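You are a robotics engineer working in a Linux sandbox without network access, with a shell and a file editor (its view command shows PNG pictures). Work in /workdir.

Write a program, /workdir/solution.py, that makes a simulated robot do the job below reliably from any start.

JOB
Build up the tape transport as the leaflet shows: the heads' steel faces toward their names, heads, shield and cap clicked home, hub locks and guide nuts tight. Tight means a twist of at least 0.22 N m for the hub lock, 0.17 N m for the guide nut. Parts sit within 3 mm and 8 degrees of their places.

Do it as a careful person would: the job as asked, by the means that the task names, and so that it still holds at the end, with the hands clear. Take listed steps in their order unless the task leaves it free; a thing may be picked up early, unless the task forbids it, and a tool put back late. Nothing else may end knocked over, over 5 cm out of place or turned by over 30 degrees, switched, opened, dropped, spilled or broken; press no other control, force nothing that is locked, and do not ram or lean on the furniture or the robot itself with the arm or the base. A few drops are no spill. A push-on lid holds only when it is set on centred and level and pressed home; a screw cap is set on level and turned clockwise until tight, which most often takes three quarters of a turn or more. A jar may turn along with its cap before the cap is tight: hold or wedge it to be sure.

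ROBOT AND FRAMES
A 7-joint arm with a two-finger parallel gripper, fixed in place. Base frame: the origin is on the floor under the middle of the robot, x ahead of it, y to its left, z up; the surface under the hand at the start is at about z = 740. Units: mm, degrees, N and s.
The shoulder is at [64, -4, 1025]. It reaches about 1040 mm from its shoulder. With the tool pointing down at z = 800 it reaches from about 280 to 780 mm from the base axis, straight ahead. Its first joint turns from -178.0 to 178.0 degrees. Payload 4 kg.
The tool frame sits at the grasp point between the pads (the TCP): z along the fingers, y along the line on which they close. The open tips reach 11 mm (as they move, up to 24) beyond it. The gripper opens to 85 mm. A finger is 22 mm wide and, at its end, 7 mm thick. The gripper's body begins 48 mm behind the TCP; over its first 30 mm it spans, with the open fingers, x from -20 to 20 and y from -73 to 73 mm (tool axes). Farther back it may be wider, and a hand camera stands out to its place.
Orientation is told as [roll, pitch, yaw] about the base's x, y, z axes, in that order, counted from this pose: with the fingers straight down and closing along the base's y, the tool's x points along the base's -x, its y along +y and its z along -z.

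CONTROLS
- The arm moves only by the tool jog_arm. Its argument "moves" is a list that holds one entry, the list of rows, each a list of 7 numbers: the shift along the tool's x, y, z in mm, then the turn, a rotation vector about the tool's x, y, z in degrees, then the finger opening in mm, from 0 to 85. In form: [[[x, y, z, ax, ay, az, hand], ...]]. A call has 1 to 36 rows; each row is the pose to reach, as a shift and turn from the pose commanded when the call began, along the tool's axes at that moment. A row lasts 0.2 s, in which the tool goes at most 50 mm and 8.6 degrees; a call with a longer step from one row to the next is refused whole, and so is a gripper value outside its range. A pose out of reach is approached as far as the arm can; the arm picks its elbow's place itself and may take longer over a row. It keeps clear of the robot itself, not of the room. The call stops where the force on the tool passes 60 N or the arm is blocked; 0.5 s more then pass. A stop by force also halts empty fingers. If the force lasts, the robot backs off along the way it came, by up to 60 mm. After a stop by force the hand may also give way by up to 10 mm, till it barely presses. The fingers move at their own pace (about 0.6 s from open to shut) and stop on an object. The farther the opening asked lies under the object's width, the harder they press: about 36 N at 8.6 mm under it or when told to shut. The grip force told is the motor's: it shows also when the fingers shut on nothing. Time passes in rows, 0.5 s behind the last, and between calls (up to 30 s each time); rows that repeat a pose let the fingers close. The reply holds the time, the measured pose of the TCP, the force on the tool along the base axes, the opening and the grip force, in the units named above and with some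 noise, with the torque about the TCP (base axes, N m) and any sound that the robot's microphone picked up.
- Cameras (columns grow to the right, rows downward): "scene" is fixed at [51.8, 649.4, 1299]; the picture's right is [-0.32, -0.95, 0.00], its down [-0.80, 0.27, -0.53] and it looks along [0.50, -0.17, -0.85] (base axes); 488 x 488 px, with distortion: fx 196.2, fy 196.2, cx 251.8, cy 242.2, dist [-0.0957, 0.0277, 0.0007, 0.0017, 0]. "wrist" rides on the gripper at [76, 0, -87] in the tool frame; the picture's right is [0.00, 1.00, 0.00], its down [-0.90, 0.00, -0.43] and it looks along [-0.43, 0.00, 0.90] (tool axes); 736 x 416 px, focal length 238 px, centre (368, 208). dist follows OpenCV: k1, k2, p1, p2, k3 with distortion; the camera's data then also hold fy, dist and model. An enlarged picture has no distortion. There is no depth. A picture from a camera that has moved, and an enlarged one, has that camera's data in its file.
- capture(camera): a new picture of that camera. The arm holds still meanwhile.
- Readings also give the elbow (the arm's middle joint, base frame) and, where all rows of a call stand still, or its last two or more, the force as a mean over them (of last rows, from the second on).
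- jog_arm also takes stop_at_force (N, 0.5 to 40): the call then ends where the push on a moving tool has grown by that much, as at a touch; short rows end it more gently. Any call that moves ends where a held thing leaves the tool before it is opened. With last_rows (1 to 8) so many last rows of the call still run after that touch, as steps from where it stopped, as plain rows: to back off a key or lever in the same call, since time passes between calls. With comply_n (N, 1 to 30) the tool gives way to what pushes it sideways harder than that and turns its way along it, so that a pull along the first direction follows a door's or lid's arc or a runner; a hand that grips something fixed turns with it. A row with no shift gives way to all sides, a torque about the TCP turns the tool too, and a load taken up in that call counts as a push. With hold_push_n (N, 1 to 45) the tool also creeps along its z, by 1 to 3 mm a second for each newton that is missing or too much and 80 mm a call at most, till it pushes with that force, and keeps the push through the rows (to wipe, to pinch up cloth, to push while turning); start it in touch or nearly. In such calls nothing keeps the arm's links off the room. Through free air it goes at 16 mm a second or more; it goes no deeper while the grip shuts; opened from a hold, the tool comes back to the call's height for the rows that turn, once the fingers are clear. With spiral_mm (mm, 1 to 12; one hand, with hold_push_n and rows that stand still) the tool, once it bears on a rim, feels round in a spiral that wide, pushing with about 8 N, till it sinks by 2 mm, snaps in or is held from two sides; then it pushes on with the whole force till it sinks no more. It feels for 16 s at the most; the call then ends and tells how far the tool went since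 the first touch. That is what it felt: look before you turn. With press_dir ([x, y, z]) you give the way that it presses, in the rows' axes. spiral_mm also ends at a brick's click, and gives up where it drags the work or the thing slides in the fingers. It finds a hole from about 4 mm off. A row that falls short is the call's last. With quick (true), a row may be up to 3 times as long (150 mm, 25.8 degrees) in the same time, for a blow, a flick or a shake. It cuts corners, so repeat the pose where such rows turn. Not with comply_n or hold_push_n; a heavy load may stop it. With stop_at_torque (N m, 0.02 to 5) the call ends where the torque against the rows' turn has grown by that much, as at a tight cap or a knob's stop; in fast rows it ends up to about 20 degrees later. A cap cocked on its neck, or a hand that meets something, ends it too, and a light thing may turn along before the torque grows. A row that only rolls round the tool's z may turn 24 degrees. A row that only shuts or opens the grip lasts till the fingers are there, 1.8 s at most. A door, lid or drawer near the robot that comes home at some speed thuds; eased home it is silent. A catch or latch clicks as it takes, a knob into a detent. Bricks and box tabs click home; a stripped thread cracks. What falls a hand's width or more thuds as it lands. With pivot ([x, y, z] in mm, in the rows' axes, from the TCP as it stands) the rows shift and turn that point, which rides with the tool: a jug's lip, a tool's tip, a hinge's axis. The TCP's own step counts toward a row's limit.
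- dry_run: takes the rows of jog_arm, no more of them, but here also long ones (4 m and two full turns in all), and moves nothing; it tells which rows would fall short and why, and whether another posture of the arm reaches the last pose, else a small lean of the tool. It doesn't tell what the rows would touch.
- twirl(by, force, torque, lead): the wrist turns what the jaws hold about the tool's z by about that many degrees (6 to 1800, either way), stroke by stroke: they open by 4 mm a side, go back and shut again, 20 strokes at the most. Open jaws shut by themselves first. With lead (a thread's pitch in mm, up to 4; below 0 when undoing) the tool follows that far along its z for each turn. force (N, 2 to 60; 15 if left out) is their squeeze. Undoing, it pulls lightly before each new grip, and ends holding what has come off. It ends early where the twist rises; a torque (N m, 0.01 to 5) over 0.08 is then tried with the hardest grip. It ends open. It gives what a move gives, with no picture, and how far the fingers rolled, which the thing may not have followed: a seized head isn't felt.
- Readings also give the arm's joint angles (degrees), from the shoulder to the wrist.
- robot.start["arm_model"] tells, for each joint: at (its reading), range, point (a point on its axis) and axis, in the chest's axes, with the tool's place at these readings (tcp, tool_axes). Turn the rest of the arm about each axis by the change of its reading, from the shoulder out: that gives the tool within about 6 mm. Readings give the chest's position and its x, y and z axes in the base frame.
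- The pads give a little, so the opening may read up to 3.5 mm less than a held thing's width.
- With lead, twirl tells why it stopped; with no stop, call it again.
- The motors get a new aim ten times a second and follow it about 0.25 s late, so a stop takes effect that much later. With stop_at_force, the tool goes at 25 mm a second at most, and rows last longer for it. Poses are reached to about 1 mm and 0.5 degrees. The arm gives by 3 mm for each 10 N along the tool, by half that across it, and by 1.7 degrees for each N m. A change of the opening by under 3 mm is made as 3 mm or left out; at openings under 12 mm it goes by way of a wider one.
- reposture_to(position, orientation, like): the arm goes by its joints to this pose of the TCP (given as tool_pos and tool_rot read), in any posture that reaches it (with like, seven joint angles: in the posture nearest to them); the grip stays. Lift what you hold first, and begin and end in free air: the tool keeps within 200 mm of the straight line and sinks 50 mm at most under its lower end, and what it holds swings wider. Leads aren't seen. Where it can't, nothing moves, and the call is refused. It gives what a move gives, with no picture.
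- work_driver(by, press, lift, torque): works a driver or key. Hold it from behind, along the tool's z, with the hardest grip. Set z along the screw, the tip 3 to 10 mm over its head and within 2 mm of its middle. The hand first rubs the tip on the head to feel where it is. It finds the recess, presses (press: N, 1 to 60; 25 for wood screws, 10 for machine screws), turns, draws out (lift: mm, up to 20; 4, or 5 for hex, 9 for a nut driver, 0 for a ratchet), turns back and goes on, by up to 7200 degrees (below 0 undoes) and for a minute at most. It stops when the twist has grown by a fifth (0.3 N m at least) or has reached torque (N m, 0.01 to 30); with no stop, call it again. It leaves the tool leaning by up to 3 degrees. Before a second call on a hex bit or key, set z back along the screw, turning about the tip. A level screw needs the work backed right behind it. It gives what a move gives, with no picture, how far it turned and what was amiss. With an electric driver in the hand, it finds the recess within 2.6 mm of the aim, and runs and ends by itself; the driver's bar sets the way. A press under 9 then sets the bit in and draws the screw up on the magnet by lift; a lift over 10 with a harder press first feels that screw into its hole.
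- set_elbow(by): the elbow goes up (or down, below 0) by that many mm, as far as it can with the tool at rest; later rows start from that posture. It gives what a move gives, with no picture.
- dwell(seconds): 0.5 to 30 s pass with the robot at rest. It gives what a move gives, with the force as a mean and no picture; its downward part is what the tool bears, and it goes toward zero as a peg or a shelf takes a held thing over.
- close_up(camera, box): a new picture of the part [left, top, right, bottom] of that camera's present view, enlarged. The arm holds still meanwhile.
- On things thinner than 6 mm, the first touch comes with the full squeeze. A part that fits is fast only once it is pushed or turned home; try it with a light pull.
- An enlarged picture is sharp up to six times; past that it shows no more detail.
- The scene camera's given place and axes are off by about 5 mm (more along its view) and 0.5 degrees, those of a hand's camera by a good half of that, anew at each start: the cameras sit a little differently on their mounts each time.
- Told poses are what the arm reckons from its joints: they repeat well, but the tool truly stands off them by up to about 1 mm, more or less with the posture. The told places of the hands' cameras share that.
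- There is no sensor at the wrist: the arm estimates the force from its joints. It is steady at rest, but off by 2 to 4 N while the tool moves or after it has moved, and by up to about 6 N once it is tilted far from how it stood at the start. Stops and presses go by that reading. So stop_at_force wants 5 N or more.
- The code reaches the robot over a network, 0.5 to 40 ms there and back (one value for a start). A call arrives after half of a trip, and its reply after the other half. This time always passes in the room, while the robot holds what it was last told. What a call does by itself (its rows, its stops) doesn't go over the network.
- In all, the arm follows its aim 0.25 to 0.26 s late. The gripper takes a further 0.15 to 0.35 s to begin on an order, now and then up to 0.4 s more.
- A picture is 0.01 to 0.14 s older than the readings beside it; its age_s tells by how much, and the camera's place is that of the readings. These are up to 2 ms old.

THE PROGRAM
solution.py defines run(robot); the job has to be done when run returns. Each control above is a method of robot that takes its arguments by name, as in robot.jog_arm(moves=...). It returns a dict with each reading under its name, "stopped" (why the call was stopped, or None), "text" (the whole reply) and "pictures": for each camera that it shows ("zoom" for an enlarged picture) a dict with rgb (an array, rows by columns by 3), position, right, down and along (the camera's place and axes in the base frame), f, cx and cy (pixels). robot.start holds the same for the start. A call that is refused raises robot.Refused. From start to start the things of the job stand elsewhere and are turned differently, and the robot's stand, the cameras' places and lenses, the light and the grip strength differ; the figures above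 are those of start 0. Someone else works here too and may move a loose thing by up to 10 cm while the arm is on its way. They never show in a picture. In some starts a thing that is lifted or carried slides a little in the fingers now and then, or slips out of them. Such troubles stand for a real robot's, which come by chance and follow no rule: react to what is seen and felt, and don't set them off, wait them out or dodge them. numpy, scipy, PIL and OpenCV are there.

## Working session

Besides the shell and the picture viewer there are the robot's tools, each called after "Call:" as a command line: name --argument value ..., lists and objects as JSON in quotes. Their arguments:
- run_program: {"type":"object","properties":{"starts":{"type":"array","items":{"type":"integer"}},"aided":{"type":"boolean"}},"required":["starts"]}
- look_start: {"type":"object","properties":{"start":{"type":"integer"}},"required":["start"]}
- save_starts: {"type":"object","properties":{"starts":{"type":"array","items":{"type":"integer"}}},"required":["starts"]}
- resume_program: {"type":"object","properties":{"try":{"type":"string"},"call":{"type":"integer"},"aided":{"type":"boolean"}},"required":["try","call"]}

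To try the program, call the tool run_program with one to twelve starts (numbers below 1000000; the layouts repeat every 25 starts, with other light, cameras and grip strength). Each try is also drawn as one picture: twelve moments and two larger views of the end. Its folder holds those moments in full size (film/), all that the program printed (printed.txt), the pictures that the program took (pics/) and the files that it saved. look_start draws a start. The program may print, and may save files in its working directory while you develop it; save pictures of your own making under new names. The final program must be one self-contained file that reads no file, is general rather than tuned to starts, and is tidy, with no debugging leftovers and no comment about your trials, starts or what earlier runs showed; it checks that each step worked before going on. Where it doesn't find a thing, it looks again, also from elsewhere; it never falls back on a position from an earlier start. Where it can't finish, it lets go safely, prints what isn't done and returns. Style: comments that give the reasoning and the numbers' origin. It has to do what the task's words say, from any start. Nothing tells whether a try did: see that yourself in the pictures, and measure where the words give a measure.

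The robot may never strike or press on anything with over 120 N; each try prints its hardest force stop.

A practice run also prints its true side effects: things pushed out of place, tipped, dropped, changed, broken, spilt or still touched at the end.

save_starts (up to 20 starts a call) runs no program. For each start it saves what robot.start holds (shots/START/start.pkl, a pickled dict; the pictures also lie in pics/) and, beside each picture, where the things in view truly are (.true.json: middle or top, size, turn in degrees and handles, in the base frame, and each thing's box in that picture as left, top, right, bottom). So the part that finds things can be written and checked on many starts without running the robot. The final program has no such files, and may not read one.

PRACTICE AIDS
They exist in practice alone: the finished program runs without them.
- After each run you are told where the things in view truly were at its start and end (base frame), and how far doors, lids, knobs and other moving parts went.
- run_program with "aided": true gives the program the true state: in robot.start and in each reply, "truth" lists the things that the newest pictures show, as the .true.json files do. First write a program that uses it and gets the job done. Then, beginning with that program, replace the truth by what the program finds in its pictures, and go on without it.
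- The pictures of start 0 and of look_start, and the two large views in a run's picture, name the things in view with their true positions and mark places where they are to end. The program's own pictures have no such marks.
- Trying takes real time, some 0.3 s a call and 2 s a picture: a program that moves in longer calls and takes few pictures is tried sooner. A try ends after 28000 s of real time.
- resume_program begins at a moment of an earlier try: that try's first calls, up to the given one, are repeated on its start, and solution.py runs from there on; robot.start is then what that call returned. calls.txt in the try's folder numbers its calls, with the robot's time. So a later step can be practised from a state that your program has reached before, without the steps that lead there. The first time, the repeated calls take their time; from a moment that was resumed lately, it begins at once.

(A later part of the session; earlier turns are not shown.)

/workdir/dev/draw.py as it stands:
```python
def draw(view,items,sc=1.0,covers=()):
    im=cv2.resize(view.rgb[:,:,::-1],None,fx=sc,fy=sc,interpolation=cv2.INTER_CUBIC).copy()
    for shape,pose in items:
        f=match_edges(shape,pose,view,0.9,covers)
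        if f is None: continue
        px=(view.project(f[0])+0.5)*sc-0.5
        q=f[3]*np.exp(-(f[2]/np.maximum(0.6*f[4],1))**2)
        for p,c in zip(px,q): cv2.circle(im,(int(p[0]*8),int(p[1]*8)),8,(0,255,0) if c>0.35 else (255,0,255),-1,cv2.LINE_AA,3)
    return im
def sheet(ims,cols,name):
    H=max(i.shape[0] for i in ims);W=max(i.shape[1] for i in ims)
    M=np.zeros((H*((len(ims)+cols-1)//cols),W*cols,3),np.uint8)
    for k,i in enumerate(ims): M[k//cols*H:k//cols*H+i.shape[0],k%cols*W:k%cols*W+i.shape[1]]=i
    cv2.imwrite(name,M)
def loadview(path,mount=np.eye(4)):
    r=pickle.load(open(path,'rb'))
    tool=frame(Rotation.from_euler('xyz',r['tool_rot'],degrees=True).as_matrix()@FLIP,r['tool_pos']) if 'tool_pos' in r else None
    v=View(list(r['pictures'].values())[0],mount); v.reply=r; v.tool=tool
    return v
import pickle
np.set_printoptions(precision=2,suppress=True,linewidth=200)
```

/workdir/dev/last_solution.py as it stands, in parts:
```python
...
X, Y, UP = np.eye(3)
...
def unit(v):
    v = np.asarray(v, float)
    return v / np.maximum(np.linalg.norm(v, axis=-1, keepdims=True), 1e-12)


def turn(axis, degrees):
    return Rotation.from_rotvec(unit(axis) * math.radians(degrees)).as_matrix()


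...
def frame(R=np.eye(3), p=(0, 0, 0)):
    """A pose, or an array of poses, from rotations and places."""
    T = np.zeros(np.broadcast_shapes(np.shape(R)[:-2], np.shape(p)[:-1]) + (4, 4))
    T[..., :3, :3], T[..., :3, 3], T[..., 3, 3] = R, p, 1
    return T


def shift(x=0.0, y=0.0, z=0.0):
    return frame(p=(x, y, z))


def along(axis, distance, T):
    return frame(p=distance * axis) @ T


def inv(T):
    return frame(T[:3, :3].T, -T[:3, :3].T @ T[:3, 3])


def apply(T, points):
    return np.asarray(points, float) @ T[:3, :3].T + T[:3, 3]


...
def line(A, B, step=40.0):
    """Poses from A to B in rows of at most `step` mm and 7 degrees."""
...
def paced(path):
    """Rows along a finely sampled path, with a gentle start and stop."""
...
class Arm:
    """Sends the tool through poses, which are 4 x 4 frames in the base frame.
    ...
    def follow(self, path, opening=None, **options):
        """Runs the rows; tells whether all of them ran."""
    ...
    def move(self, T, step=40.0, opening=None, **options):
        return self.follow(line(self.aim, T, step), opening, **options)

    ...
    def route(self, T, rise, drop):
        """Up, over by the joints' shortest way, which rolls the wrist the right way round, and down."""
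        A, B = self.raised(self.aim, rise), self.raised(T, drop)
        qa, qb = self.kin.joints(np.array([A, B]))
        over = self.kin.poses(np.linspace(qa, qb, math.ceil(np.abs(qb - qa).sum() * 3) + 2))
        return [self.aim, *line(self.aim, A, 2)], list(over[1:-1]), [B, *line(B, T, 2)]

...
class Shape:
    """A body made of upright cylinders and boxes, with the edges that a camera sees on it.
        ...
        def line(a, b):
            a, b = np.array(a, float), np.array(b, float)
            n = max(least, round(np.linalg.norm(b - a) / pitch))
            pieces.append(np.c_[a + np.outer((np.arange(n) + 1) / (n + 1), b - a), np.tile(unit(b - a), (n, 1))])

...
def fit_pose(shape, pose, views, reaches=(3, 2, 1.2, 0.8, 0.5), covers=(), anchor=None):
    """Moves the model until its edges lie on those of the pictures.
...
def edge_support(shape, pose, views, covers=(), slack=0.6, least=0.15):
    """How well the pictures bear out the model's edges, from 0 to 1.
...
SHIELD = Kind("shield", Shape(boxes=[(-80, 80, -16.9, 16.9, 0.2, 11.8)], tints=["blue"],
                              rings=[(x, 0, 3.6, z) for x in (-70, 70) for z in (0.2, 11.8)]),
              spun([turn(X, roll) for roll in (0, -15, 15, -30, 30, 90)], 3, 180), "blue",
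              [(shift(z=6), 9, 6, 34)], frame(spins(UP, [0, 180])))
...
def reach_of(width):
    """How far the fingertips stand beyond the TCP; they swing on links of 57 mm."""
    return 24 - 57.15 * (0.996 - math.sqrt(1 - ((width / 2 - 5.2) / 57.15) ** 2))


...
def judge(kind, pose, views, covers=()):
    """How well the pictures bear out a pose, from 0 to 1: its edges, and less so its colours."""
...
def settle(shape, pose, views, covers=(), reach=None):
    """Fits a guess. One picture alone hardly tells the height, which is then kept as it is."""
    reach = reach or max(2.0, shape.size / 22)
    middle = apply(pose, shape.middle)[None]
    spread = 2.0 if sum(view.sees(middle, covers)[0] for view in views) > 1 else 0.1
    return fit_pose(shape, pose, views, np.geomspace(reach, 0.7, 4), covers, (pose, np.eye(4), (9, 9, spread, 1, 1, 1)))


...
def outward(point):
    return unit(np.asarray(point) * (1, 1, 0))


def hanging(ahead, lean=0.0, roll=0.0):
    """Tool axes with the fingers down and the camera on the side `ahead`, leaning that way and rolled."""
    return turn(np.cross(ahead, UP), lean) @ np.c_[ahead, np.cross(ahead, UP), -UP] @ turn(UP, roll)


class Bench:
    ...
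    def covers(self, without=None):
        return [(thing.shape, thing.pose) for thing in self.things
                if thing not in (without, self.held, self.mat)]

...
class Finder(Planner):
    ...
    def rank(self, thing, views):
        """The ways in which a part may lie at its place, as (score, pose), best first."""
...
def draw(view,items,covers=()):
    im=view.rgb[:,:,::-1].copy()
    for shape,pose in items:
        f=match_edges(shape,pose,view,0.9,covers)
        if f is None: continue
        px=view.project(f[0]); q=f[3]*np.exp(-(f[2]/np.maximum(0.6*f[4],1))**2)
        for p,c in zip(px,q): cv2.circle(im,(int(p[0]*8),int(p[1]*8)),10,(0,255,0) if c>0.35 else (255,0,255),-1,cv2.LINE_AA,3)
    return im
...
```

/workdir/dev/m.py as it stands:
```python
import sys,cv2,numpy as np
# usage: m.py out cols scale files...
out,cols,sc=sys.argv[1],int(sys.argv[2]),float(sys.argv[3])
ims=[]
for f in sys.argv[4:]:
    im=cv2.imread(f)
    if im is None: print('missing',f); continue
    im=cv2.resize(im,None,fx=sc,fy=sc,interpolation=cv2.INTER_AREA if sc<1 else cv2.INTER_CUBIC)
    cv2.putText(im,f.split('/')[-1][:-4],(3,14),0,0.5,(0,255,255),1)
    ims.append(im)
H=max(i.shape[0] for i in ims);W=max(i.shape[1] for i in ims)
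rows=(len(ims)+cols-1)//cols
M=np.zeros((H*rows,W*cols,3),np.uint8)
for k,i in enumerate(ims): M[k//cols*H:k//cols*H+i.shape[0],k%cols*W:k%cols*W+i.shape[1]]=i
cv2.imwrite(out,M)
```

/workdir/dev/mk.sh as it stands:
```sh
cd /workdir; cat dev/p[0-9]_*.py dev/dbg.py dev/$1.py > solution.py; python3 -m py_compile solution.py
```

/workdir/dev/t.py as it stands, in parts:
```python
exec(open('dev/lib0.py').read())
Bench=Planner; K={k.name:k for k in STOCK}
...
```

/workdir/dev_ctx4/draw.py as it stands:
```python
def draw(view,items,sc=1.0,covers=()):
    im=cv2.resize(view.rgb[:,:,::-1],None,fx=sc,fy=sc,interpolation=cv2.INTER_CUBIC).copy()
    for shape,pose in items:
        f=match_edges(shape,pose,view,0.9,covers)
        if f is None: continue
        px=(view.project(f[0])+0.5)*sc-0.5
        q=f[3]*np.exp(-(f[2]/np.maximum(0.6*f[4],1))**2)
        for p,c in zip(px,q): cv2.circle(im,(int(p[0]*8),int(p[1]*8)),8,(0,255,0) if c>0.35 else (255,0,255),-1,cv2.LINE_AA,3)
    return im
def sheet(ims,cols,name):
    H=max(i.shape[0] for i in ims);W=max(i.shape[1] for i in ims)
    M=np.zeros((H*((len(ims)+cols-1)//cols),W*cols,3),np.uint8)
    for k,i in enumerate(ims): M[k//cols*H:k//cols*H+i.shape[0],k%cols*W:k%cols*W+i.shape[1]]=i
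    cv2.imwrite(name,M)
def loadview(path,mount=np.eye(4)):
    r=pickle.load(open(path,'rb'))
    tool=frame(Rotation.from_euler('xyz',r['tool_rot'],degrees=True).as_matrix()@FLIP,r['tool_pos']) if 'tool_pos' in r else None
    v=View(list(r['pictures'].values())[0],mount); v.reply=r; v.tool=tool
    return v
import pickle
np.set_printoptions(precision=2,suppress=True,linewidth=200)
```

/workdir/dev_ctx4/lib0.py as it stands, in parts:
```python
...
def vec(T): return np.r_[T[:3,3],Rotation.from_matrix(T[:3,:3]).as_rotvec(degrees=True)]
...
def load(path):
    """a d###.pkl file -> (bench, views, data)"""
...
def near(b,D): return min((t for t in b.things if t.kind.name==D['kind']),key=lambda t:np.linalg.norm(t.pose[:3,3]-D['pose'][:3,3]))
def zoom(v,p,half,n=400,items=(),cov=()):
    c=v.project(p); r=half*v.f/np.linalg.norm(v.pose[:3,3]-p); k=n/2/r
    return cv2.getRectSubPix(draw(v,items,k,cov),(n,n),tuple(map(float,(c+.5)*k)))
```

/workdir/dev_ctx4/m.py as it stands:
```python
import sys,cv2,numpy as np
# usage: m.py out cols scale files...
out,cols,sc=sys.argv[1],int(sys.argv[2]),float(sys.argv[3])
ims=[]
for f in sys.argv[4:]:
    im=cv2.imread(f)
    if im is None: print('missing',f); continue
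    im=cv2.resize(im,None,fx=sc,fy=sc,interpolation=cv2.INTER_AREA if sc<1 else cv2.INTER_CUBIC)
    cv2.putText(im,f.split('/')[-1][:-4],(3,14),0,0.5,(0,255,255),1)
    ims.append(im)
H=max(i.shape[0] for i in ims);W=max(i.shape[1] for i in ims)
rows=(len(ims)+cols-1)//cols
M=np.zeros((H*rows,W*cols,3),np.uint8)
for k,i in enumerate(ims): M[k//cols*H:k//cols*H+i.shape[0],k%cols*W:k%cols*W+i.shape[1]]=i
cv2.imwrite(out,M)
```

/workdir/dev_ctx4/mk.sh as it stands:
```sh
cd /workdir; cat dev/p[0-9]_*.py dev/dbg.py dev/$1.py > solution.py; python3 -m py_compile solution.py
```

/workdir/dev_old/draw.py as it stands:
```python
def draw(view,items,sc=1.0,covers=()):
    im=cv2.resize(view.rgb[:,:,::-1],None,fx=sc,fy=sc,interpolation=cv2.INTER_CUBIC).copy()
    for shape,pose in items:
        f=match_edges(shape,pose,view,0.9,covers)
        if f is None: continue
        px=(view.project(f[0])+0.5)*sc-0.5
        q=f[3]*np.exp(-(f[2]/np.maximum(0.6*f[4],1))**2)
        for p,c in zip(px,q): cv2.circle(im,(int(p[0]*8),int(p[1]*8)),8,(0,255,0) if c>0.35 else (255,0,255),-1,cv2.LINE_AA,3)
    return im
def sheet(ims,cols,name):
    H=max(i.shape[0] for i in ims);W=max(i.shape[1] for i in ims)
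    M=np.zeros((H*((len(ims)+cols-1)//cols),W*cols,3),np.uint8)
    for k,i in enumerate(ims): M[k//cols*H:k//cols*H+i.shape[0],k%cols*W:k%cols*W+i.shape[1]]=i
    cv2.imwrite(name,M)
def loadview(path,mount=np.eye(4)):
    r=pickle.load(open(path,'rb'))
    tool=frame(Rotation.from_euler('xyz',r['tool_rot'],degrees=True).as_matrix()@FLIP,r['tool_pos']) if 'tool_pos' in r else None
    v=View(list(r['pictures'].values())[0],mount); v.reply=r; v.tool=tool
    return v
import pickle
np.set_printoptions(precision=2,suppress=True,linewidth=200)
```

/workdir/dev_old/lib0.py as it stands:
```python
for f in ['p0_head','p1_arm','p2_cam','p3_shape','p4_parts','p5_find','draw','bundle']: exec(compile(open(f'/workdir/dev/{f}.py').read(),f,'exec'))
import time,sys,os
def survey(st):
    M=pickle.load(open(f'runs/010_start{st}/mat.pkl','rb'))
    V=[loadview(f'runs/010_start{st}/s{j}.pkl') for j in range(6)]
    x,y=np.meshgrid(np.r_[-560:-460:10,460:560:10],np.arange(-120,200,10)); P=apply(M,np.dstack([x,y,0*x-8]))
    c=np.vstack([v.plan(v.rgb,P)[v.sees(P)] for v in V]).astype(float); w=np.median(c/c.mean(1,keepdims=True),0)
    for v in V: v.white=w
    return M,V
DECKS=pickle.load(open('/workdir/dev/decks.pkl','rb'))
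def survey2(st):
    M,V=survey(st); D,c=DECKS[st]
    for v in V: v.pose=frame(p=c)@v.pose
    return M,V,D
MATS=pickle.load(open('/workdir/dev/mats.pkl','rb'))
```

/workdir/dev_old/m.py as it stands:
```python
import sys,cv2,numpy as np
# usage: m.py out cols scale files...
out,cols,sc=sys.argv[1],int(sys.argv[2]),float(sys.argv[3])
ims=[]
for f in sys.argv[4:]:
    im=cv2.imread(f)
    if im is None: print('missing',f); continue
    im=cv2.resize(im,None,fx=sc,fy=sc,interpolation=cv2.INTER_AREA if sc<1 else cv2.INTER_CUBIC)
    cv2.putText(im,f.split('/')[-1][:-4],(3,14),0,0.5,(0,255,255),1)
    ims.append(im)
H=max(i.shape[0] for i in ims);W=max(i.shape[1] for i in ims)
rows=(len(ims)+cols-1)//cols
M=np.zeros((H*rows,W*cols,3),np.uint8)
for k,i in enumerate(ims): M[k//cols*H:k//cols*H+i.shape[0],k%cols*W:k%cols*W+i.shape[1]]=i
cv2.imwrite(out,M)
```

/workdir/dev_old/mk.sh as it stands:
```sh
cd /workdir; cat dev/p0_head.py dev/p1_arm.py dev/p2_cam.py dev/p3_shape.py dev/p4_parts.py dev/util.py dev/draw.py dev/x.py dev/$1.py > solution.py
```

Call:
run_program --starts '[1]'

```text
start 1: the program ran to its end; ended at 68 s after 50 calls; force stops 0; side effects: none; picture: runs/037_start1/film.png
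truly, at the start (base frame, mm): transport deck middle [490.0, 40.0, 794.0], turned -90.0 degrees; reel table middle [585.0, 295.0, 758.0], turned -90.0 degrees; hub adaptor middle [555.0, 491.0, 761.0], turned -99.0 degrees; guide flange middle [497.0, 275.0, 752.0], turned -90.0 degrees; guide flange middle [459.0, 370.0, 752.0], turned 44.0 degrees; guide sleeve middle [439.0, 310.0, 756.0], turned -90.0 degrees; reel table middle [585.0, -215.0, 758.0], turned -90.0 degrees; hub adaptor middle [585.0, -332.0, 763.0], turned -90.0 degrees; guide flange middle [450.0, -182.0, 752.0], turned 138.0 degrees; guide flange middle [423.0, -451.0, 744.0], turned -46.0 degrees; guide sleeve middle [573.0, -421.0, 750.0], turned -175.0 degrees; pinch roller middle [439.0, -240.0, 756.0], turned -20.0 degrees; hub lock middle [346.0, 479.0, 756.0], turned 153.0 degrees; guide nut middle [458.0, 479.0, 754.0], turned -93.0 degrees; hub lock middle [506.0, -246.0, 756.0], turned 88.0 degrees; guide nut middle [657.0, -329.0, 750.0], turned -76.0 degrees
truly, at the end (base frame, mm): transport deck middle [490.0, 40.0, 794.0], turned -90.0 degrees; reel table middle [585.0, 295.0, 758.0], turned -90.0 degrees; hub adaptor middle [555.0, 491.0, 761.0], turned -99.0 degrees; guide flange middle [497.0, 275.0, 752.0], turned -90.0 degrees; guide flange middle [459.0, 370.0, 752.0], turned 44.0 degrees; guide sleeve middle [439.0, 310.0, 756.0], turned -90.0 degrees; reel table middle [585.0, -215.0, 758.0], turned -90.0 degrees; hub adaptor middle [585.0, -332.0, 763.0], turned -90.0 degrees; guide flange middle [423.0, -451.0, 744.0], turned -46.0 degrees; pinch roller middle [439.0, -240.0, 756.0], turned -20.0 degrees; hub lock middle [346.0, 479.0, 756.0], turned 153.0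 degrees; guide nut middle [458.0, 479.0, 754.0], turned -93.0 degrees; hub lock middle [506.0, -246.0, 756.0], turned 88.0 degrees; black erase head middle [522.0, 401.0, 758.0], turned -120.0 degrees; green play head middle [619.0, 419.0, 758.0], turned 121.0 degrees; head shield middle [370.0, -255.0, 754.0], turned -90.0 degrees
dict_keys(['stopped', 'text', 'taken', 'pictures']) taken [ 0.08 -1.   -0.  ]
(490, 40, 950) 0 0  cam [ 76.69  -0.21 -86.93] moved [0.  0.  0.2] cam [ 76.69  -0.21 -87.13] moved [0.  0.  0.2] aim [0.  0.5 0. ]
(490, 40, 850) 0 0  cam [ 76.68  -0.12 -86.73] moved [0.2 0.1 0.3] cam [ 76.79  -0.22 -87.03] moved [0.2 0.  0.3] aim [-0.1 -0.1 -0.2]
(490, 140, 850) 0 0  cam [ 76.48  -0.18 -86.93] moved [-0.1  0.   0.1] cam [ 76.61  -0.25 -86.93] moved [-0.1  0.   0.1] aim [-0.2  0.5 -0.1]
(590, 140, 850) 0 0  cam [ 76.72  -0.24 -86.6 ] moved [-0.1  0.1  0.2] cam [ 76.64  -0.36 -86.8 ] moved [-0.1  0.   0.2] aim [-0.4  0.   0.1]
(590, 140, 850) 0 90  cam [ 76.17  -0.3  -86.23] moved [-0.1  0.1  0.6] cam [ 76.15  -0.2  -86.73] moved [-0.1  0.1  0.6] aim [-0.2  0.2  0. ]
(590, 140, 850) 0 -90  cam [ 76.42   0.31 -86.57] moved [0.1 0.  0.2] cam [ 76.42   0.31 -86.77] moved [0.1 0.  0.2] aim [-0.1  0.4  0. ]
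(590, 140, 850) 25 0  cam [ 76.66  -0.2  -86.57] moved [0.  0.  0.2] cam [ 76.76  -0.3  -86.74] moved [0.  0.  0.2] aim [-0.1  0.2 -0.2]
(400, -200, 850) 0 0  cam [ 76.42  -0.25 -86.63] moved [0.2 0.2 0.1] cam [ 76.46  -0.39 -86.83] moved [0.2 0.2 0.1] aim [0.  0.5 0.2]
(700, -200, 850) 0 0  cam [ 76.44  -0.37 -86.87] moved [-0.1 -0.2  0.1] cam [ 76.37  -0.25 -87.07] moved [-0.1 -0.2  0.1] aim [0.3 0.3 0.3]
(400, 400, 850) 0 0  cam [ 76.39  -0.42 -87.13] moved [ 0.1 -0.2  0.1] cam [ 76.32  -0.21 -87.23] moved [ 0.1 -0.2  0.1] aim [ 0.1  0.2 -1. ]
```

```bash
cd /workdir; cat runs/037_start1/printed.txt | head -12
```

```text
dict_keys(['stopped', 'text', 'taken', 'pictures']) taken [ 0.08 -1.   -0.  ]
(490, 40, 950) 0 0  cam [ 76.69  -0.21 -86.93] moved [0.  0.  0.2] cam [ 76.69  -0.21 -87.13] moved [0.  0.  0.2] aim [0.  0.5 0. ]
(490, 40, 850) 0 0  cam [ 76.68  -0.12 -86.73] moved [0.2 0.1 0.3] cam [ 76.79  -0.22 -87.03] moved [0.2 0.  0.3] aim [-0.1 -0.1 -0.2]
(490, 140, 850) 0 0  cam [ 76.48  -0.18 -86.93] moved [-0.1  0.   0.1] cam [ 76.61  -0.25 -86.93] moved [-0.1  0.   0.1] aim [-0.2  0.5 -0.1]
(590, 140, 850) 0 0  cam [ 76.72  -0.24 -86.6 ] moved [-0.1  0.1  0.2] cam [ 76.64  -0.36 -86.8 ] moved [-0.1  0.   0.2] aim [-0.4  0.   0.1]
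(590, 140, 850) 0 90  cam [ 76.17  -0.3  -86.23] moved [-0.1  0.1  0.6] cam [ 76.15  -0.2  -86.73] moved [-0.1  0.1  0.6] aim [-0.2  0.2  0. ]
(590, 140, 850) 0 -90  cam [ 76.42   0.31 -86.57] moved [0.1 0.  0.2] cam [ 76.42   0.31 -86.77] moved [0.1 0.  0.2] aim [-0.1  0.4  0. ]
(590, 140, 850) 25 0  cam [ 76.66  -0.2  -86.57] moved [0.  0.  0.2] cam [ 76.76  -0.3  -86.74] moved [0.  0.  0.2] aim [-0.1  0.2 -0.2]
(400, -200, 850) 0 0  cam [ 76.42  -0.25 -86.63] moved [0.2 0.2 0.1] cam [ 76.46  -0.39 -86.83] moved [0.2 0.2 0.1] aim [0.  0.5 0.2]
(700, -200, 850) 0 0  cam [ 76.44  -0.37 -86.87] moved [-0.1 -0.2  0.1] cam [ 76.37  -0.25 -87.07] moved [-0.1 -0.2  0.1] aim [0.3 0.3 0.3]
(400, 400, 850) 0 0  cam [ 76.39  -0.42 -87.13] moved [ 0.1 -0.2  0.1] cam [ 76.32  -0.21 -87.23] moved [ 0.1 -0.2  0.1] aim [ 0.1  0.2 -1. ]
```

```bash
cd /workdir
cat > dev/e11.py <<'EOF'
def run(robot):
    arm=Arm(robot); rng=np.random.default_rng(0); res={}
    for k in range(27):
        scheme=k%3
        p=np.array((490,40,900))+rng.uniform(-1,1,3)*(120,200,0); T=frame(hanging(outward(p),rng.choice([0,0,20]),rng.uniform(-60,60)),p)
        u,o,d=arm.route(along(UP,10,T),0,0); arm.follow(paced(u+o+d)+[d[-1]]*2)
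        side=unit(np.cross(p,UP))+outward(p)
        n=0
        if scheme==0:
            arm.follow(line(arm.aim,T,12)+[T])
            for _ in range(3):
                miss=T[:3,3]-arm.pose[:3,3]
                if np.linalg.norm(miss[:2])<.25: break
                aim=frame(p=.7*miss)@arm.aim; arm.follow([along(UP,2,aim),aim,aim]); n+=1
        else:
            aim=T
            for _ in range(4):
                w=side*(2 if scheme==1 else 1.5)+3*UP
                rows=[along(w,1,aim),along(w,1,aim),along(w,.5,aim),along(w,.2,aim),aim,aim] if scheme==1 else [along(w,1,aim),along(w*(-1,-1,1),.6,aim),along(w,.3,aim),along(w*(-1,-1,1),.15,aim),aim,aim]
                arm.follow(rows)
                miss=T[:3,3]-arm.pose[:3,3]
                if np.linalg.norm(miss[:2])<.25: break
                aim=frame(p=miss*(1,1,0))@aim; n+=1
        a=(arm.pose-T)[:2,3]
        arm.move(along(UP,-5,arm.aim),1.3,stop_at_force=9); c=(arm.pose-T)[:2,3]
        res.setdefault(scheme,[]).append((n,np.linalg.norm(a),np.linalg.norm(c)))
    for s in res: print(s,np.array(res[s]).T)
EOF
sh dev/mk.sh e11
```

```text
(no output)
```

Call:
run_program --starts '[1]'

```text
start 1: the program ran to its end; ended at 230 s after 136 calls; force stops 0; side effects: none; picture: runs/038_start1/film.png
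truly, at the start (base frame, mm): transport deck middle [490.0, 40.0, 794.0], turned -90.0 degrees; reel table middle [585.0, 295.0, 758.0], turned -90.0 degrees; hub adaptor middle [555.0, 491.0, 761.0], turned -99.0 degrees; guide flange middle [497.0, 275.0, 752.0], turned -90.0 degrees; guide flange middle [459.0, 370.0, 752.0], turned 44.0 degrees; guide sleeve middle [439.0, 310.0, 756.0], turned -90.0 degrees; reel table middle [585.0, -215.0, 758.0], turned -90.0 degrees; hub adaptor middle [585.0, -332.0, 763.0], turned -90.0 degrees; guide flange middle [450.0, -182.0, 752.0], turned 138.0 degrees; guide flange middle [423.0, -451.0, 744.0], turned -46.0 degrees; guide sleeve middle [573.0, -421.0, 750.0], turned -175.0 degrees; pinch roller middle [439.0, -240.0, 756.0], turned -20.0 degrees; hub lock middle [346.0, 479.0, 756.0], turned 153.0 degrees; guide nut middle [458.0, 479.0, 754.0], turned -93.0 degrees; hub lock middle [506.0, -246.0, 756.0], turned 88.0 degrees; guide nut middle [657.0, -329.0, 750.0], turned -76.0 degrees
truly, at the end (base frame, mm): transport deck middle [490.0, 40.0, 794.0], turned -90.0 degrees; reel table middle [585.0, 295.0, 758.0], turned -90.0 degrees; hub adaptor middle [555.0, 491.0, 761.0], turned -99.0 degrees; guide flange middle [497.0, 275.0, 752.0], turned -90.0 degrees; guide flange middle [459.0, 370.0, 752.0], turned 44.0 degrees; guide sleeve middle [439.0, 310.0, 756.0], turned -90.0 degrees; reel table middle [585.0, -215.0, 758.0], turned -90.0 degrees; hub adaptor middle [585.0, -332.0, 763.0], turned -90.0 degrees; guide flange middle [423.0, -451.0, 744.0], turned -46.0 degrees; pinch roller middle [439.0, -240.0, 756.0], turned -20.0 degrees; hub lock middle [346.0, 479.0, 756.0], turned 153.0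 degrees; guide nut middle [458.0, 479.0, 754.0], turned -93.0 degrees; hub lock middle [506.0, -246.0, 756.0], turned 88.0 degrees; black erase head middle [522.0, 401.0, 758.0], turned -120.0 degrees; red record head middle [410.0, 255.0, 758.0], turned -8.0 degrees; green play head middle [619.0, 419.0, 758.0], turned 121.0 degrees
0 [[3.   3.   3.   3.   3.   1.   3.   2.   0.  ]
 [0.56 0.83 0.3  0.67 0.3  0.2  0.64 0.2  0.2 ]
 [0.36 0.48 0.46 0.62 0.2  0.24 0.64 0.29 0.34]]
1 [[4.   4.   4.   4.   0.   1.   1.   0.   3.  ]
 [0.26 0.4  0.55 0.55 0.21 0.13 0.18 0.12 0.14]
 [0.69 0.19 0.73 0.29 0.71 0.41 0.38 0.17 0.25]]
2 [[4.   1.   1.   4.   0.   4.   0.   3.   4.  ]
 [0.34 0.25 0.2  0.81 0.17 0.43 0.11 0.13 0.47]
 [0.66 0.18 0.14 1.   0.33 0.19 0.23 0.26 0.28]]
```

```bash
cd /workdir; cat > dev/x.py <<'EOF'
exec(open('dev/lib0.py').read())
for run in sys.argv[1:]:
  print(run); s=''
  for f in sorted(glob.glob(f'runs/{run}/d*_hold.pkl'))[:14 if 'start2' in run else 99]:
    b,V,D=load(f); H=D['views'][0]['hand']; th=b.held; cov=b.covers()
    p=D['pose']; s0=edge_support(th.shape,p,V,cov)
    q=fit_pose(th.shape,p,V,(1.5,.9,.5,.5,.5),cov,(p,H,(3,1,3,.001,.01,.002))); s1=edge_support(th.shape,q,V,cov)
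    d=(apply(q,th.shape.middle)-apply(p,th.shape.middle))@H[:3,:3]
    s+=f'{f[-12:-9]} {th.kind.name[-6:]} {s0:.2f}>{s1:.2f} dz{d[2]:.1f} dx{d[0]:.1f} | '
  print(s)
EOF
python3 dev/x.py 032_start0 034_start1 034_start2;  grep -n -A22 "^cap inspect" runs/034_start1/log.txt | grep -v "JOINTS\|review" | cut -c1-170; python3 dev/m.py view/a.jpg 2 1 runs/034_start1/d125_last.jpg runs/034_start1/d126_hold.jpg runs/034_start1/d067_last.jpg runs/034_start1/d068_hold.jpg
```

```text
032_start0
004  table 0.70>0.75 dz-0.8 dx0.4 | 009  table 0.68>0.73 dz-1.2 dx0.6 | 014 daptor 0.75>0.75 dz0.1 dx-0.1 | 019 daptor 0.69>0.70 dz-0.3 dx0.1 | 024 b lock 0.71>0.72 dz1.0 dx-0.8 | 031 b lock 0.69>0.74 dz1.3 dx-1.0 | 038 e head 0.76>0.78 dz0.7 dx-0.4 | 043 d head 0.71>0.77 dz2.6 dx-1.6 | 049 y head 0.69>0.69 dz-0.4 dx0.3 | 
034_start1
004  table 0.74>0.74 dz0.3 dx-0.2 | 009  table 0.73>0.77 dz-0.3 dx0.2 | 014 daptor 0.78>0.78 dz0.2 dx-0.1 | 019 daptor 0.71>0.73 dz-0.0 dx-0.1 | 024 b lock 0.70>0.75 dz1.0 dx-0.7 | 029 b lock 0.69>0.73 dz1.1 dx-0.8 | 035 e head 0.78>0.79 dz0.2 dx-0.1 | 038 e head 0.68>0.77 dz2.1 dx-1.5 | 048 d head 0.60>0.80 dz1.1 dx-0.7 | 052 d head 0.73>0.76 dz0.7 dx-0.5 | 063 y head 0.79>0.81 dz1.5 dx-1.1 | 068 shield 0.47>0.63 dz2.0 dx-0.8 | 073 flange 0.76>0.77 dz-1.0 dx0.7 | 078 flange 0.74>0.78 dz-0.8 dx0.6 | 083 sleeve 0.69>0.74 dz0.6 dx-0.4 | 088 sleeve 0.63>0.82 dz1.4 dx-1.0 | 093 flange 0.74>0.76 dz-1.2 dx0.9 | 098 flange 0.76>0.80 dz-0.6 dx0.5 | 105 de nut 0.76>0.78 dz-0.9 dx0.6 | 114 de nut 0.69>0.74 dz-1.4 dx1.0 | 119 roller 0.69>0.69 dz-0.6 dx0.4 | 121 roller 0.70>0.70 dz-0.6 dx0.4 | 126 cap 0.12>0.14 dz-1.0 dx1.3 | 
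034_start2
004  table 0.65>0.65 dz0.3 dx-0.2 | 009  table 0.64>0.67 dz0.7 dx-0.4 | 014 daptor 0.65>0.70 dz1.2 dx-0.4 | 019 daptor 0.67>0.72 dz1.0 dx-0.4 | 024 b lock 0.66>0.65 dz0.1 dx-0.1 | 026 b lock 0.69>0.69 dz0.2 dx-0.2 | 031 b lock 0.59>0.67 dz1.7 dx-1.1 | 036 e head 0.65>0.68 dz1.9 dx-1.1 | 039 e head 0.66>0.69 dz-0.1 dx0.1 | 045 d head 0.61>0.66 dz1.1 dx-0.8 | 048 d head 0.69>0.69 dz-0.5 dx0.3 | 050 d head 0.74>0.70 dz-0.7 dx0.5 | 058 y head 0.76>0.77 dz0.3 dx-0.2 | 062 y head 0.62>0.69 dz2.0 dx-1.9 | 
342:cap inspect 2 0.66 rival 0.34 (was 0.65) [ 321.13 -227.94  746.13] moved [ 1.   -0.02 -0.15] up [0.46 0.   0.89] d124_inspect t=1373 call=724 F=[-1.4 -0.5  0.7] w=84.
343-  plan c=2.8 lean 2/30 t=22 open=37 to deck hold [  10.08    0.     25.21   -0.   -150.     -0.  ]
344-  last 0.78/0.76 [ 0.17 -0.22  0.  ] d125_last
345-  down [-0.19 -0.02 -0.36 -0.01 -0.14 -0.  ] t=1379 call=728 F=[-1.4 -0.5  1.8] w=37.2 
346-  grip 22 t=1381 call=729 F=[-1.4 -0.5  1.8] w=22.0  37.4
347-  hold 0.12 [1.5 0.2 0. ] [ 0.01  0.01 -0.02] d126_hold t=1386 call=732 F=[-3.  -2.1  2.3] w=22.0 
348-  locate 0.61 [ 0.37 -0.74 -0.04  0.02  0.    0.08] d127_locate
349-  close [0.25 0.16 0.15] [ 0.12 -0.29 -0.01]
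350-  put left -1.1 [-0.44  0.79 -1.05] t=1394 call=738 F=[-4.1  0.7  4.5] w=22.0  
351-  push [ 0.61 -1.04 -5.31] [-5.5, 0.9, 18.3] False 22.0
352-  push [  0.6   -1.06 -12.11] [-7.3, 0.9, 33.2] False 22.0
353-  put left -2.5 [-0.34  0.89 -2.45] t=1400 call=741 F=[-2.1 -0.7  6.4] w=22.0  
354-  verify 0.78 [-0.65  0.39  2.76 -1.84 -1.18 -0.  ] [0.78 0.78 0.65 0.5  0.3 ] d128_verify
355-  locate 0.80 [-0.74  0.61 -0.02  0.01  0.01  0.01] d129_locate
356-  down [-0.09  0.2   0.86  0.13  0.12 -0.12] t=1420 call=753 F=[-1.5 -0.3  2.7] w=12.1 
357-  push [-0.32  0.28 -1.69] [-1.7, -0.7, 7.1] False 12.1
358-  push [-0.72  0.46 -7.69] [-4.9, -0.6, 22.0] True 12.1
359-  pushed 1.256637392759874 True
360-  DONE t=1426 call=757 F=[-1.8 -1.5  0.1] w=12.1  0.1 08:51:39 {}
```

View /workdir/view/a.jpg

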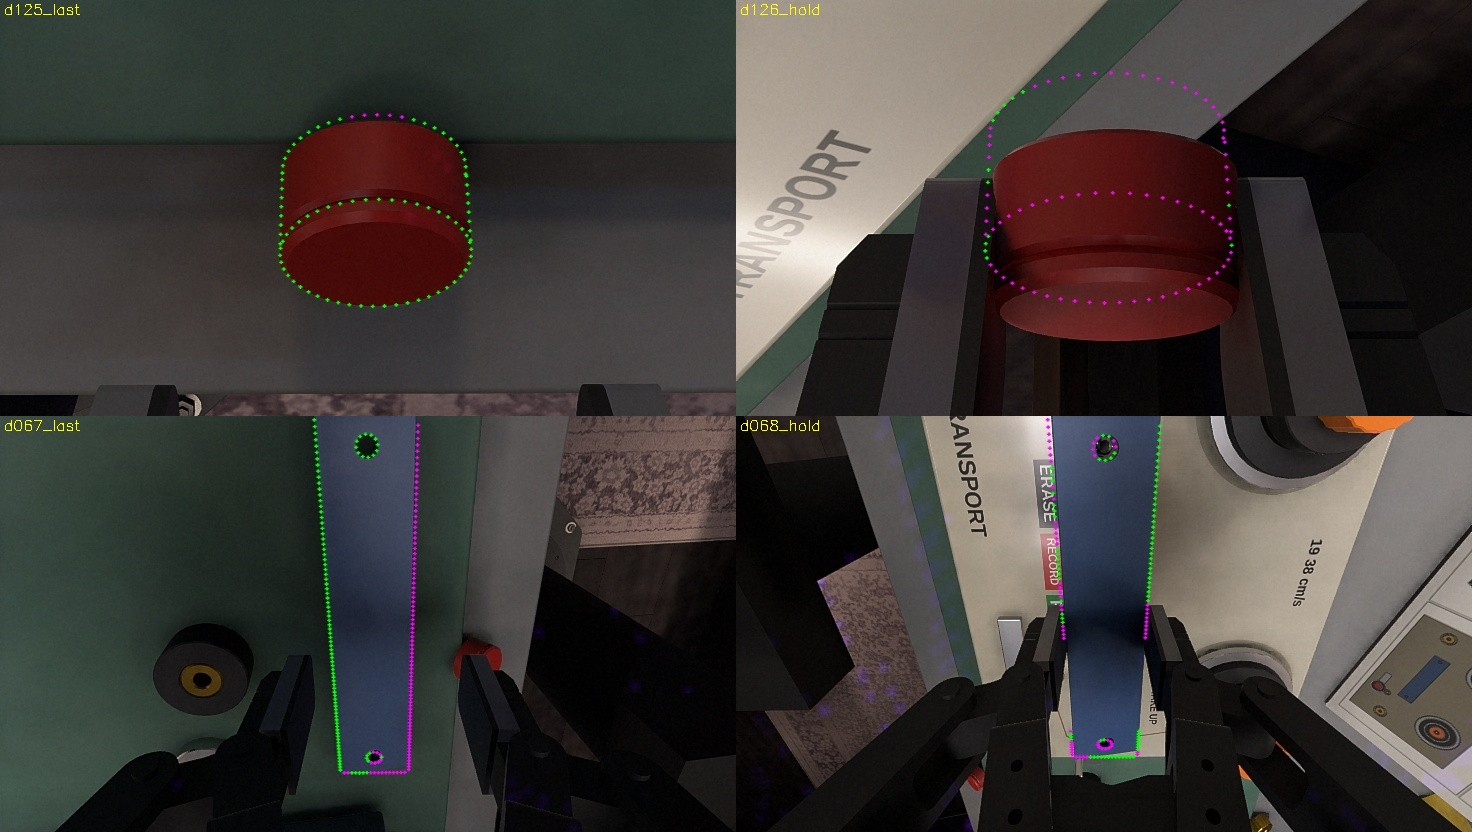

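```bash
cd /workdir; python3 - <<'EOF'
import json,glob
seen={}
for f in glob.glob('shots/*/pics/*.true.json')+glob.glob('runs/*/pics/*.true.json')[:400]:
    for t in json.load(open(f))['things']:
        if t['tilt']<2 : seen.setdefault(t['name'],set()).add((tuple(t['size']),t['foot_top_z'][1]-t['foot_top_z'][0]))
for k,v in seen.items(): print(k,list(v)[:6])
EOF
cat > dev/x.py <<'EOF'
exec(open('dev/lib0.py').read())
ims=[]
for f,half in (('d124_inspect',16),('d128_verify',22),('d066_inspect',30),('d070_verify',30)):
    b,V,D=load(f'runs/034_start1/{f}.pkl'); th=near(b,D)
    for v in V[:2]:
        p=apply(D['pose'],th.shape.middle+(th.kind is SHIELD)*np.array((62,0,0)))
        im=zoom(v,p,half,380,[]); ims.append((255*(im/255.)**0.7).astype(np.uint8))
cv2.imwrite('view/a.jpg',np.vstack([np.hstack(ims[i:i+4]) for i in (0,4)]))
EOF
python3 dev/x.py
```

```text
transport deck [((360.0, 250.0, 92.0), 100.0), ((360.0, 250.0, 92.0), 101.0), ((360.0, 250.0, 92.0), 92.0)]
reel table [((90.0, 90.0, 20.0), 20.0)]
hub adaptor [((76.0, 76.0, 30.0), 30.0)]
guide flange [((32.0, 32.0, 8.0), 8.0)]
guide sleeve [((21.0, 20.0, 16.0), 16.0)]
pinch roller [((36.0, 35.0, 16.0), 16.0)]
hub lock [((32.0, 30.0, 16.0), 16.0)]
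guide nut [((25.0, 24.0, 13.0), 13.0)]
```

View /workdir/view/a.jpg

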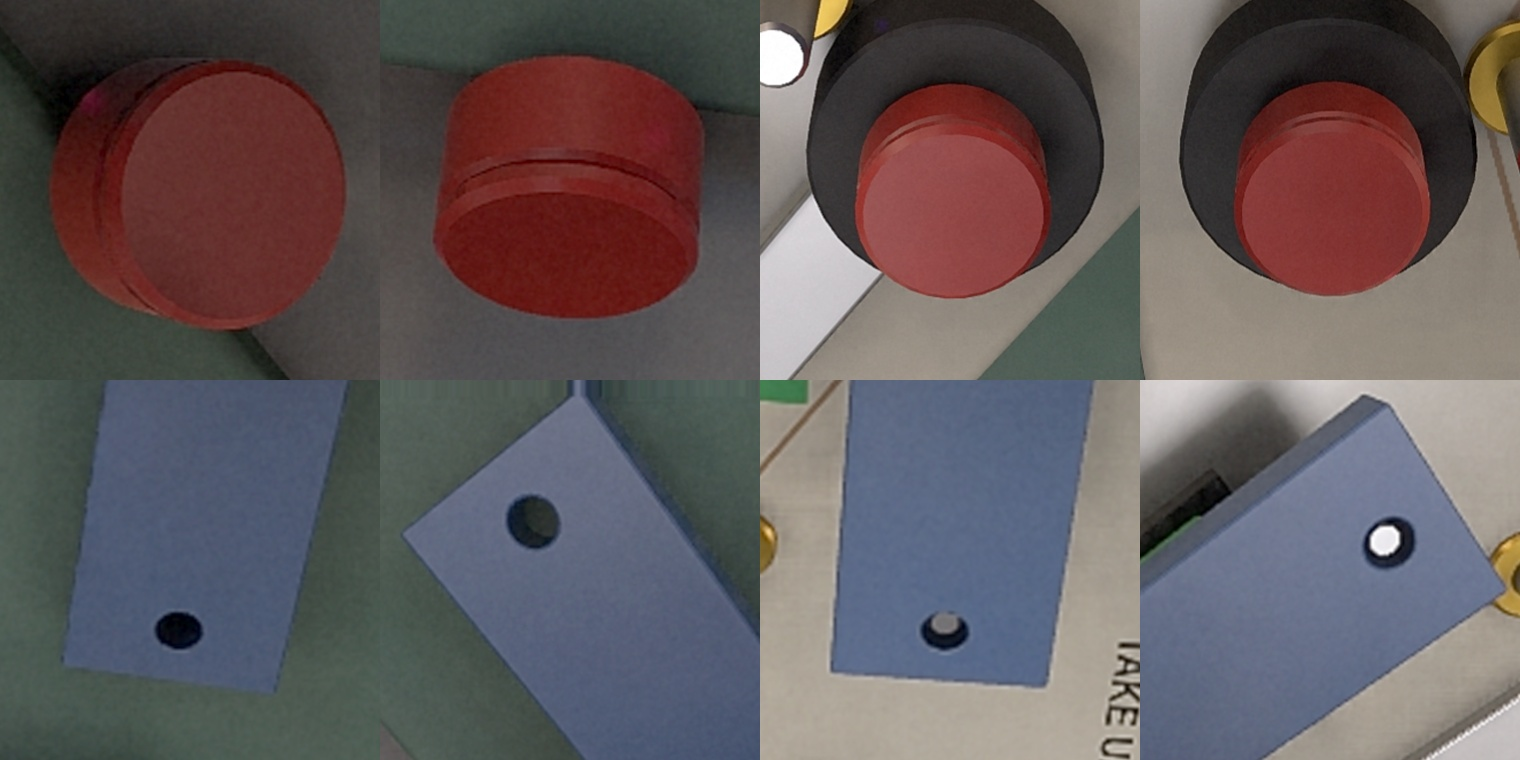

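```bash
cd /workdir; grep -l "cap" runs/*/pics/*.true.json 2>/dev/null | head -3; ls runs/034_start1/pics | head -5; ls runs/011_start3 | tr '\n' ' ' | cut -c1-600; cat > dev/x.py <<'EOF'
exec(open('dev/lib0.py').read())
for f in ('d124_inspect','d128_verify'):
    b,V,D=load(f'runs/034_start1/{f}.pkl'); th=near(b,D); cov=b.covers(th)
    for H in (12,13,14,14.5,15,16):
        sh=Shape([(0,0,10.9,0.4,H-0.6)],rings=[(0,0,10,H)],pitch=1.5)
        best=max(((edge_support(sh,p,V,cov,.3),p) for dz in (-3,-1.5,0) for p in [fit_pose(sh,D['pose']@shift(z=dz),V,(1.5,1,.6,.4),cov)]),key=lambda a:a[0])
        print(f,H,f'{best[0]:.2f}',vec(inv(D['known'] if 'known' in D else D['pose'])@best[1]), (apply(best[1],sh.points)[:,2]).min().round(1))
for f in ('d066_inspect','d070_verify'):
    b,V,D=load(f'runs/034_start1/{f}.pkl'); th=near(b,D); cov=b.covers(th); res=[]
    for L,W,H in itertools.product((79,80,81),(16,16.5,17),(10,11,12,13)):
        sh=Shape(boxes=[(-L,L,-W,W,0,H)],rings=[(x,0,3.6,H) for x in (-70,70)])
        p=fit_pose(sh,D['pose'],V,(3,2,1.5,1,.6,.4),cov); res.append((edge_support(sh,p,V,cov,.3),L,W,H,p[2,3],(inv(D['pose'])@p)[:3,3]))
    for r in sorted(res,key=lambda r:-r[0])[:4]: print(f,r)
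EOF
python3 dev/x.py; grep -A12 "^shield inspect" runs/034_start1/log.txt | grep -v "review\|JOINTS" | cut -c1-160
```

```text
000_scene.json
000_scene.png
000_wrist.json
000_wrist.png
001_scene.json
adap0.pkl adap0.png adap1.pkl adap1.png adap2.pkl adap2.png adap3.pkl adap3.png adap4.pkl adap4.png adap5.pkl adap5.png calls.txt cap0.pkl cap0.png cap1.pkl cap1.png cap2.pkl cap2.png cap3.pkl cap3.png cap4.pkl cap4.png cap5.pkl cap5.png erase0.pkl erase0.png erase1.pkl erase1.png erase2.pkl erase2.png erase3.pkl erase3.png erase4.pkl erase4.png erase5.pkl erase5.png film film.png flange0.pkl flange0.png flange1.pkl flange1.png flange2.pkl flange2.png flange3.pkl flange3.png flange4.pkl flange4.png flange5.pkl flange5.png lock0.pkl lock0.png lock1.pkl lock1.png lock2.pkl lock2.png lock3.pkl lo
d124_inspect 12 0.42 [ 0.26 -0.07  0.35 -0.57 -0.45  0.01] 741.8
d124_inspect 13 0.46 [ 0.6  -0.11 -0.28 -0.56 -4.88 -0.02] 740.6
d124_inspect 14 0.37 [ 0.24 -0.15 -1.66 -0.71 -0.56 -0.  ] 740.0
d124_inspect 14.5 0.43 [ 0.43 -0.06 -0.38  0.11 -4.3  -0.02] 740.6
d124_inspect 15 0.39 [ 0.75 -0.12 -2.28 -0.72 -4.98 -0.02] 738.9
d124_inspect 16 0.39 [ 0.83 -0.15 -3.28 -0.64 -4.76 -0.01] 738.1
d128_verify 12 0.50 [-0.51  0.39  3.13 -1.99 -1.69  0.  ] 812.3
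d128_verify 13 0.52 [-0.68  0.34  2.53 -2.3  -1.62  0.  ] 811.7
d128_verify 14 0.54 [-0.48  0.51  1.73 -1.56 -2.48  0.03] 810.9
d128_verify 14.5 0.54 [-0.35  0.51  1.48 -1.5  -3.17  0.04] 810.5
d128_verify 15 0.54 [-0.25  0.55  1.3  -1.19 -3.7   0.06] 810.3
d128_verify 16 0.52 [ 0.11  0.52  0.33 -1.27 -4.72  0.06] 809.1
d066_inspect (np.float64(0.4903198902636538), 79, 17, 13, np.float64(744.0657917330658), array([ 1.55,  0.11, -6.47]))
d066_inspect (np.float64(0.4877737404055003), 79, 17, 12, np.float64(745.0106741350446), array([ 1.52,  0.11, -5.52]))
d066_inspect (np.float64(0.48606332965933086), 79, 17, 11, np.float64(745.9491961162828), array([ 1.49,  0.11, -4.57]))
d066_inspect (np.float64(0.47811587590870164), 79, 16, 10, np.float64(751.4861029625532), array([ 0.99, -0.95,  1.18]))
d070_verify (np.float64(0.5540754527326598), 80, 17, 10, np.float64(826.1166938506293), array([0.03, 0.11, 1.66]))
d070_verify (np.float64(0.5534246607074249), 80, 17, 11, np.float64(825.1116818336676), array([0.02, 0.06, 0.65]))
d070_verify (np.float64(0.5350886957438444), 80, 17, 12, np.float64(824.1106353033498), array([ 0.03,  0.09, -0.35]))
d070_verify (np.float64(0.5227455458754547), 81, 17, 10, np.float64(826.133311031308), array([-0.92,  0.12,  1.67]))
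shield inspect 2 0.49 rival 0.32 (was 0.75) [ 368.69 -255.27  750.45] moved [ 1.7  -1.09 -6.54] up [-0.    0.15  0.99] d066_inspect t=800 call=394 F=[-0.9  0.8 
  plan c=1.9 lean 8/0 t=34 open=49 to deck hold [  0.     0.    25.85   0.   180.     0.  ]
  last 0.45/0.40 [-0.75  0.48 -0.  ] d067_last
  down [-0.79 -0.03  0.32  0.1  -0.24  0.16] t=812 call=398 F=[-0.2 -0.5  0. ] w=48.7 
  grip 34 t=813 call=399 F=[-0.8 -0.9  0.2] w=34.7  32.9
  hold 0.47 [ 0.16  0.31 -0.  ] [0.02 0.49 0.04] d068_hold t=821 call=402 F=[-1.4  0.6  0.5] w=34.7 
  locate 0.56 [-0.19  0.98 -0.1   0.    0.01 -0.22] d069_locate
  close [ 0.09 -0.19  0.03] [0.2  0.24 0.05]
  put left 0.9 [ 0.11 -0.35  0.93] t=826 call=406 F=[-2.9 -0.7  5.1] w=34.1  
  push [-0.48  0.05 -8.51] [-4.9, -0.1, 15.8] False 34.1
  push [ -0.29   0.33 -12.51] [-7.3, -1.5, 24.5] True 34.1
  put left -3.9 [-0.09 -0.45 -3.87] t=832 call=409 F=[-3.3  0.9  0. ] w=34.1  
  verify 0.65 [ 0.26  0.14  0.23  2.61  0.15 -0.09] [0.65 0.64 0.64 0.39] d070_verify
```

```bash
cd /workdir; cat > dev/x.py <<'EOF'
exec(open('dev/lib0.py').read())
b,V,D=load(f'runs/034_start1/d066_inspect.pkl'); th=near(b,D); cov=b.covers(th)
print(vec(th.pose),vec(D['pose']))
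T=frame(turn(UP,-90),(370,-255,748))
for g in (th.pose,T):
    p=settle(th.shape,g,V,cov); print(vec(p),judge(th.kind,p,V,cov),edge_support(th.shape,p,V,cov))
for s,p in b.rank(th,V)[:5]: print(s,vec(p))
cv2.imwrite('view/a.jpg',np.vstack([np.hstack([draw(v,[(th.shape,P)],1,cov) for v in V]) for P in (D['pose'],T)]))
EOF
python3 dev/x.py; grep "review shield" runs/034_start1/log.txt
```

```text
[ 367.42 -253.59  756.98    7.82   -1.04   89.22] [ 368.69 -255.27  750.45    6.58    6.61   89.82]
[ 368.17 -254.97  747.19    7.1     5.98   89.75] 0.5573000265534576 0.5295081060909103
[ 368.03 -255.02  746.06   -6.49    6.6   -89.86] 0.5402750286177691 0.5187936752855049
0.4915825982212605 [ 368.69 -255.27  750.45    6.58    6.61   89.82]
0.49157344227143834 [ 368.7  -255.27  750.45    6.58    6.6    89.82]
0.4794585074329217 [ 367.43 -255.21  744.85    6.67    9.82   89.79]
0.4737050225704389 [ 368.17 -254.97  747.19    7.1     5.98   89.75]
0.4651705776426556 [ 368.44 -255.3   751.09    8.13    8.16   89.7 ]
```

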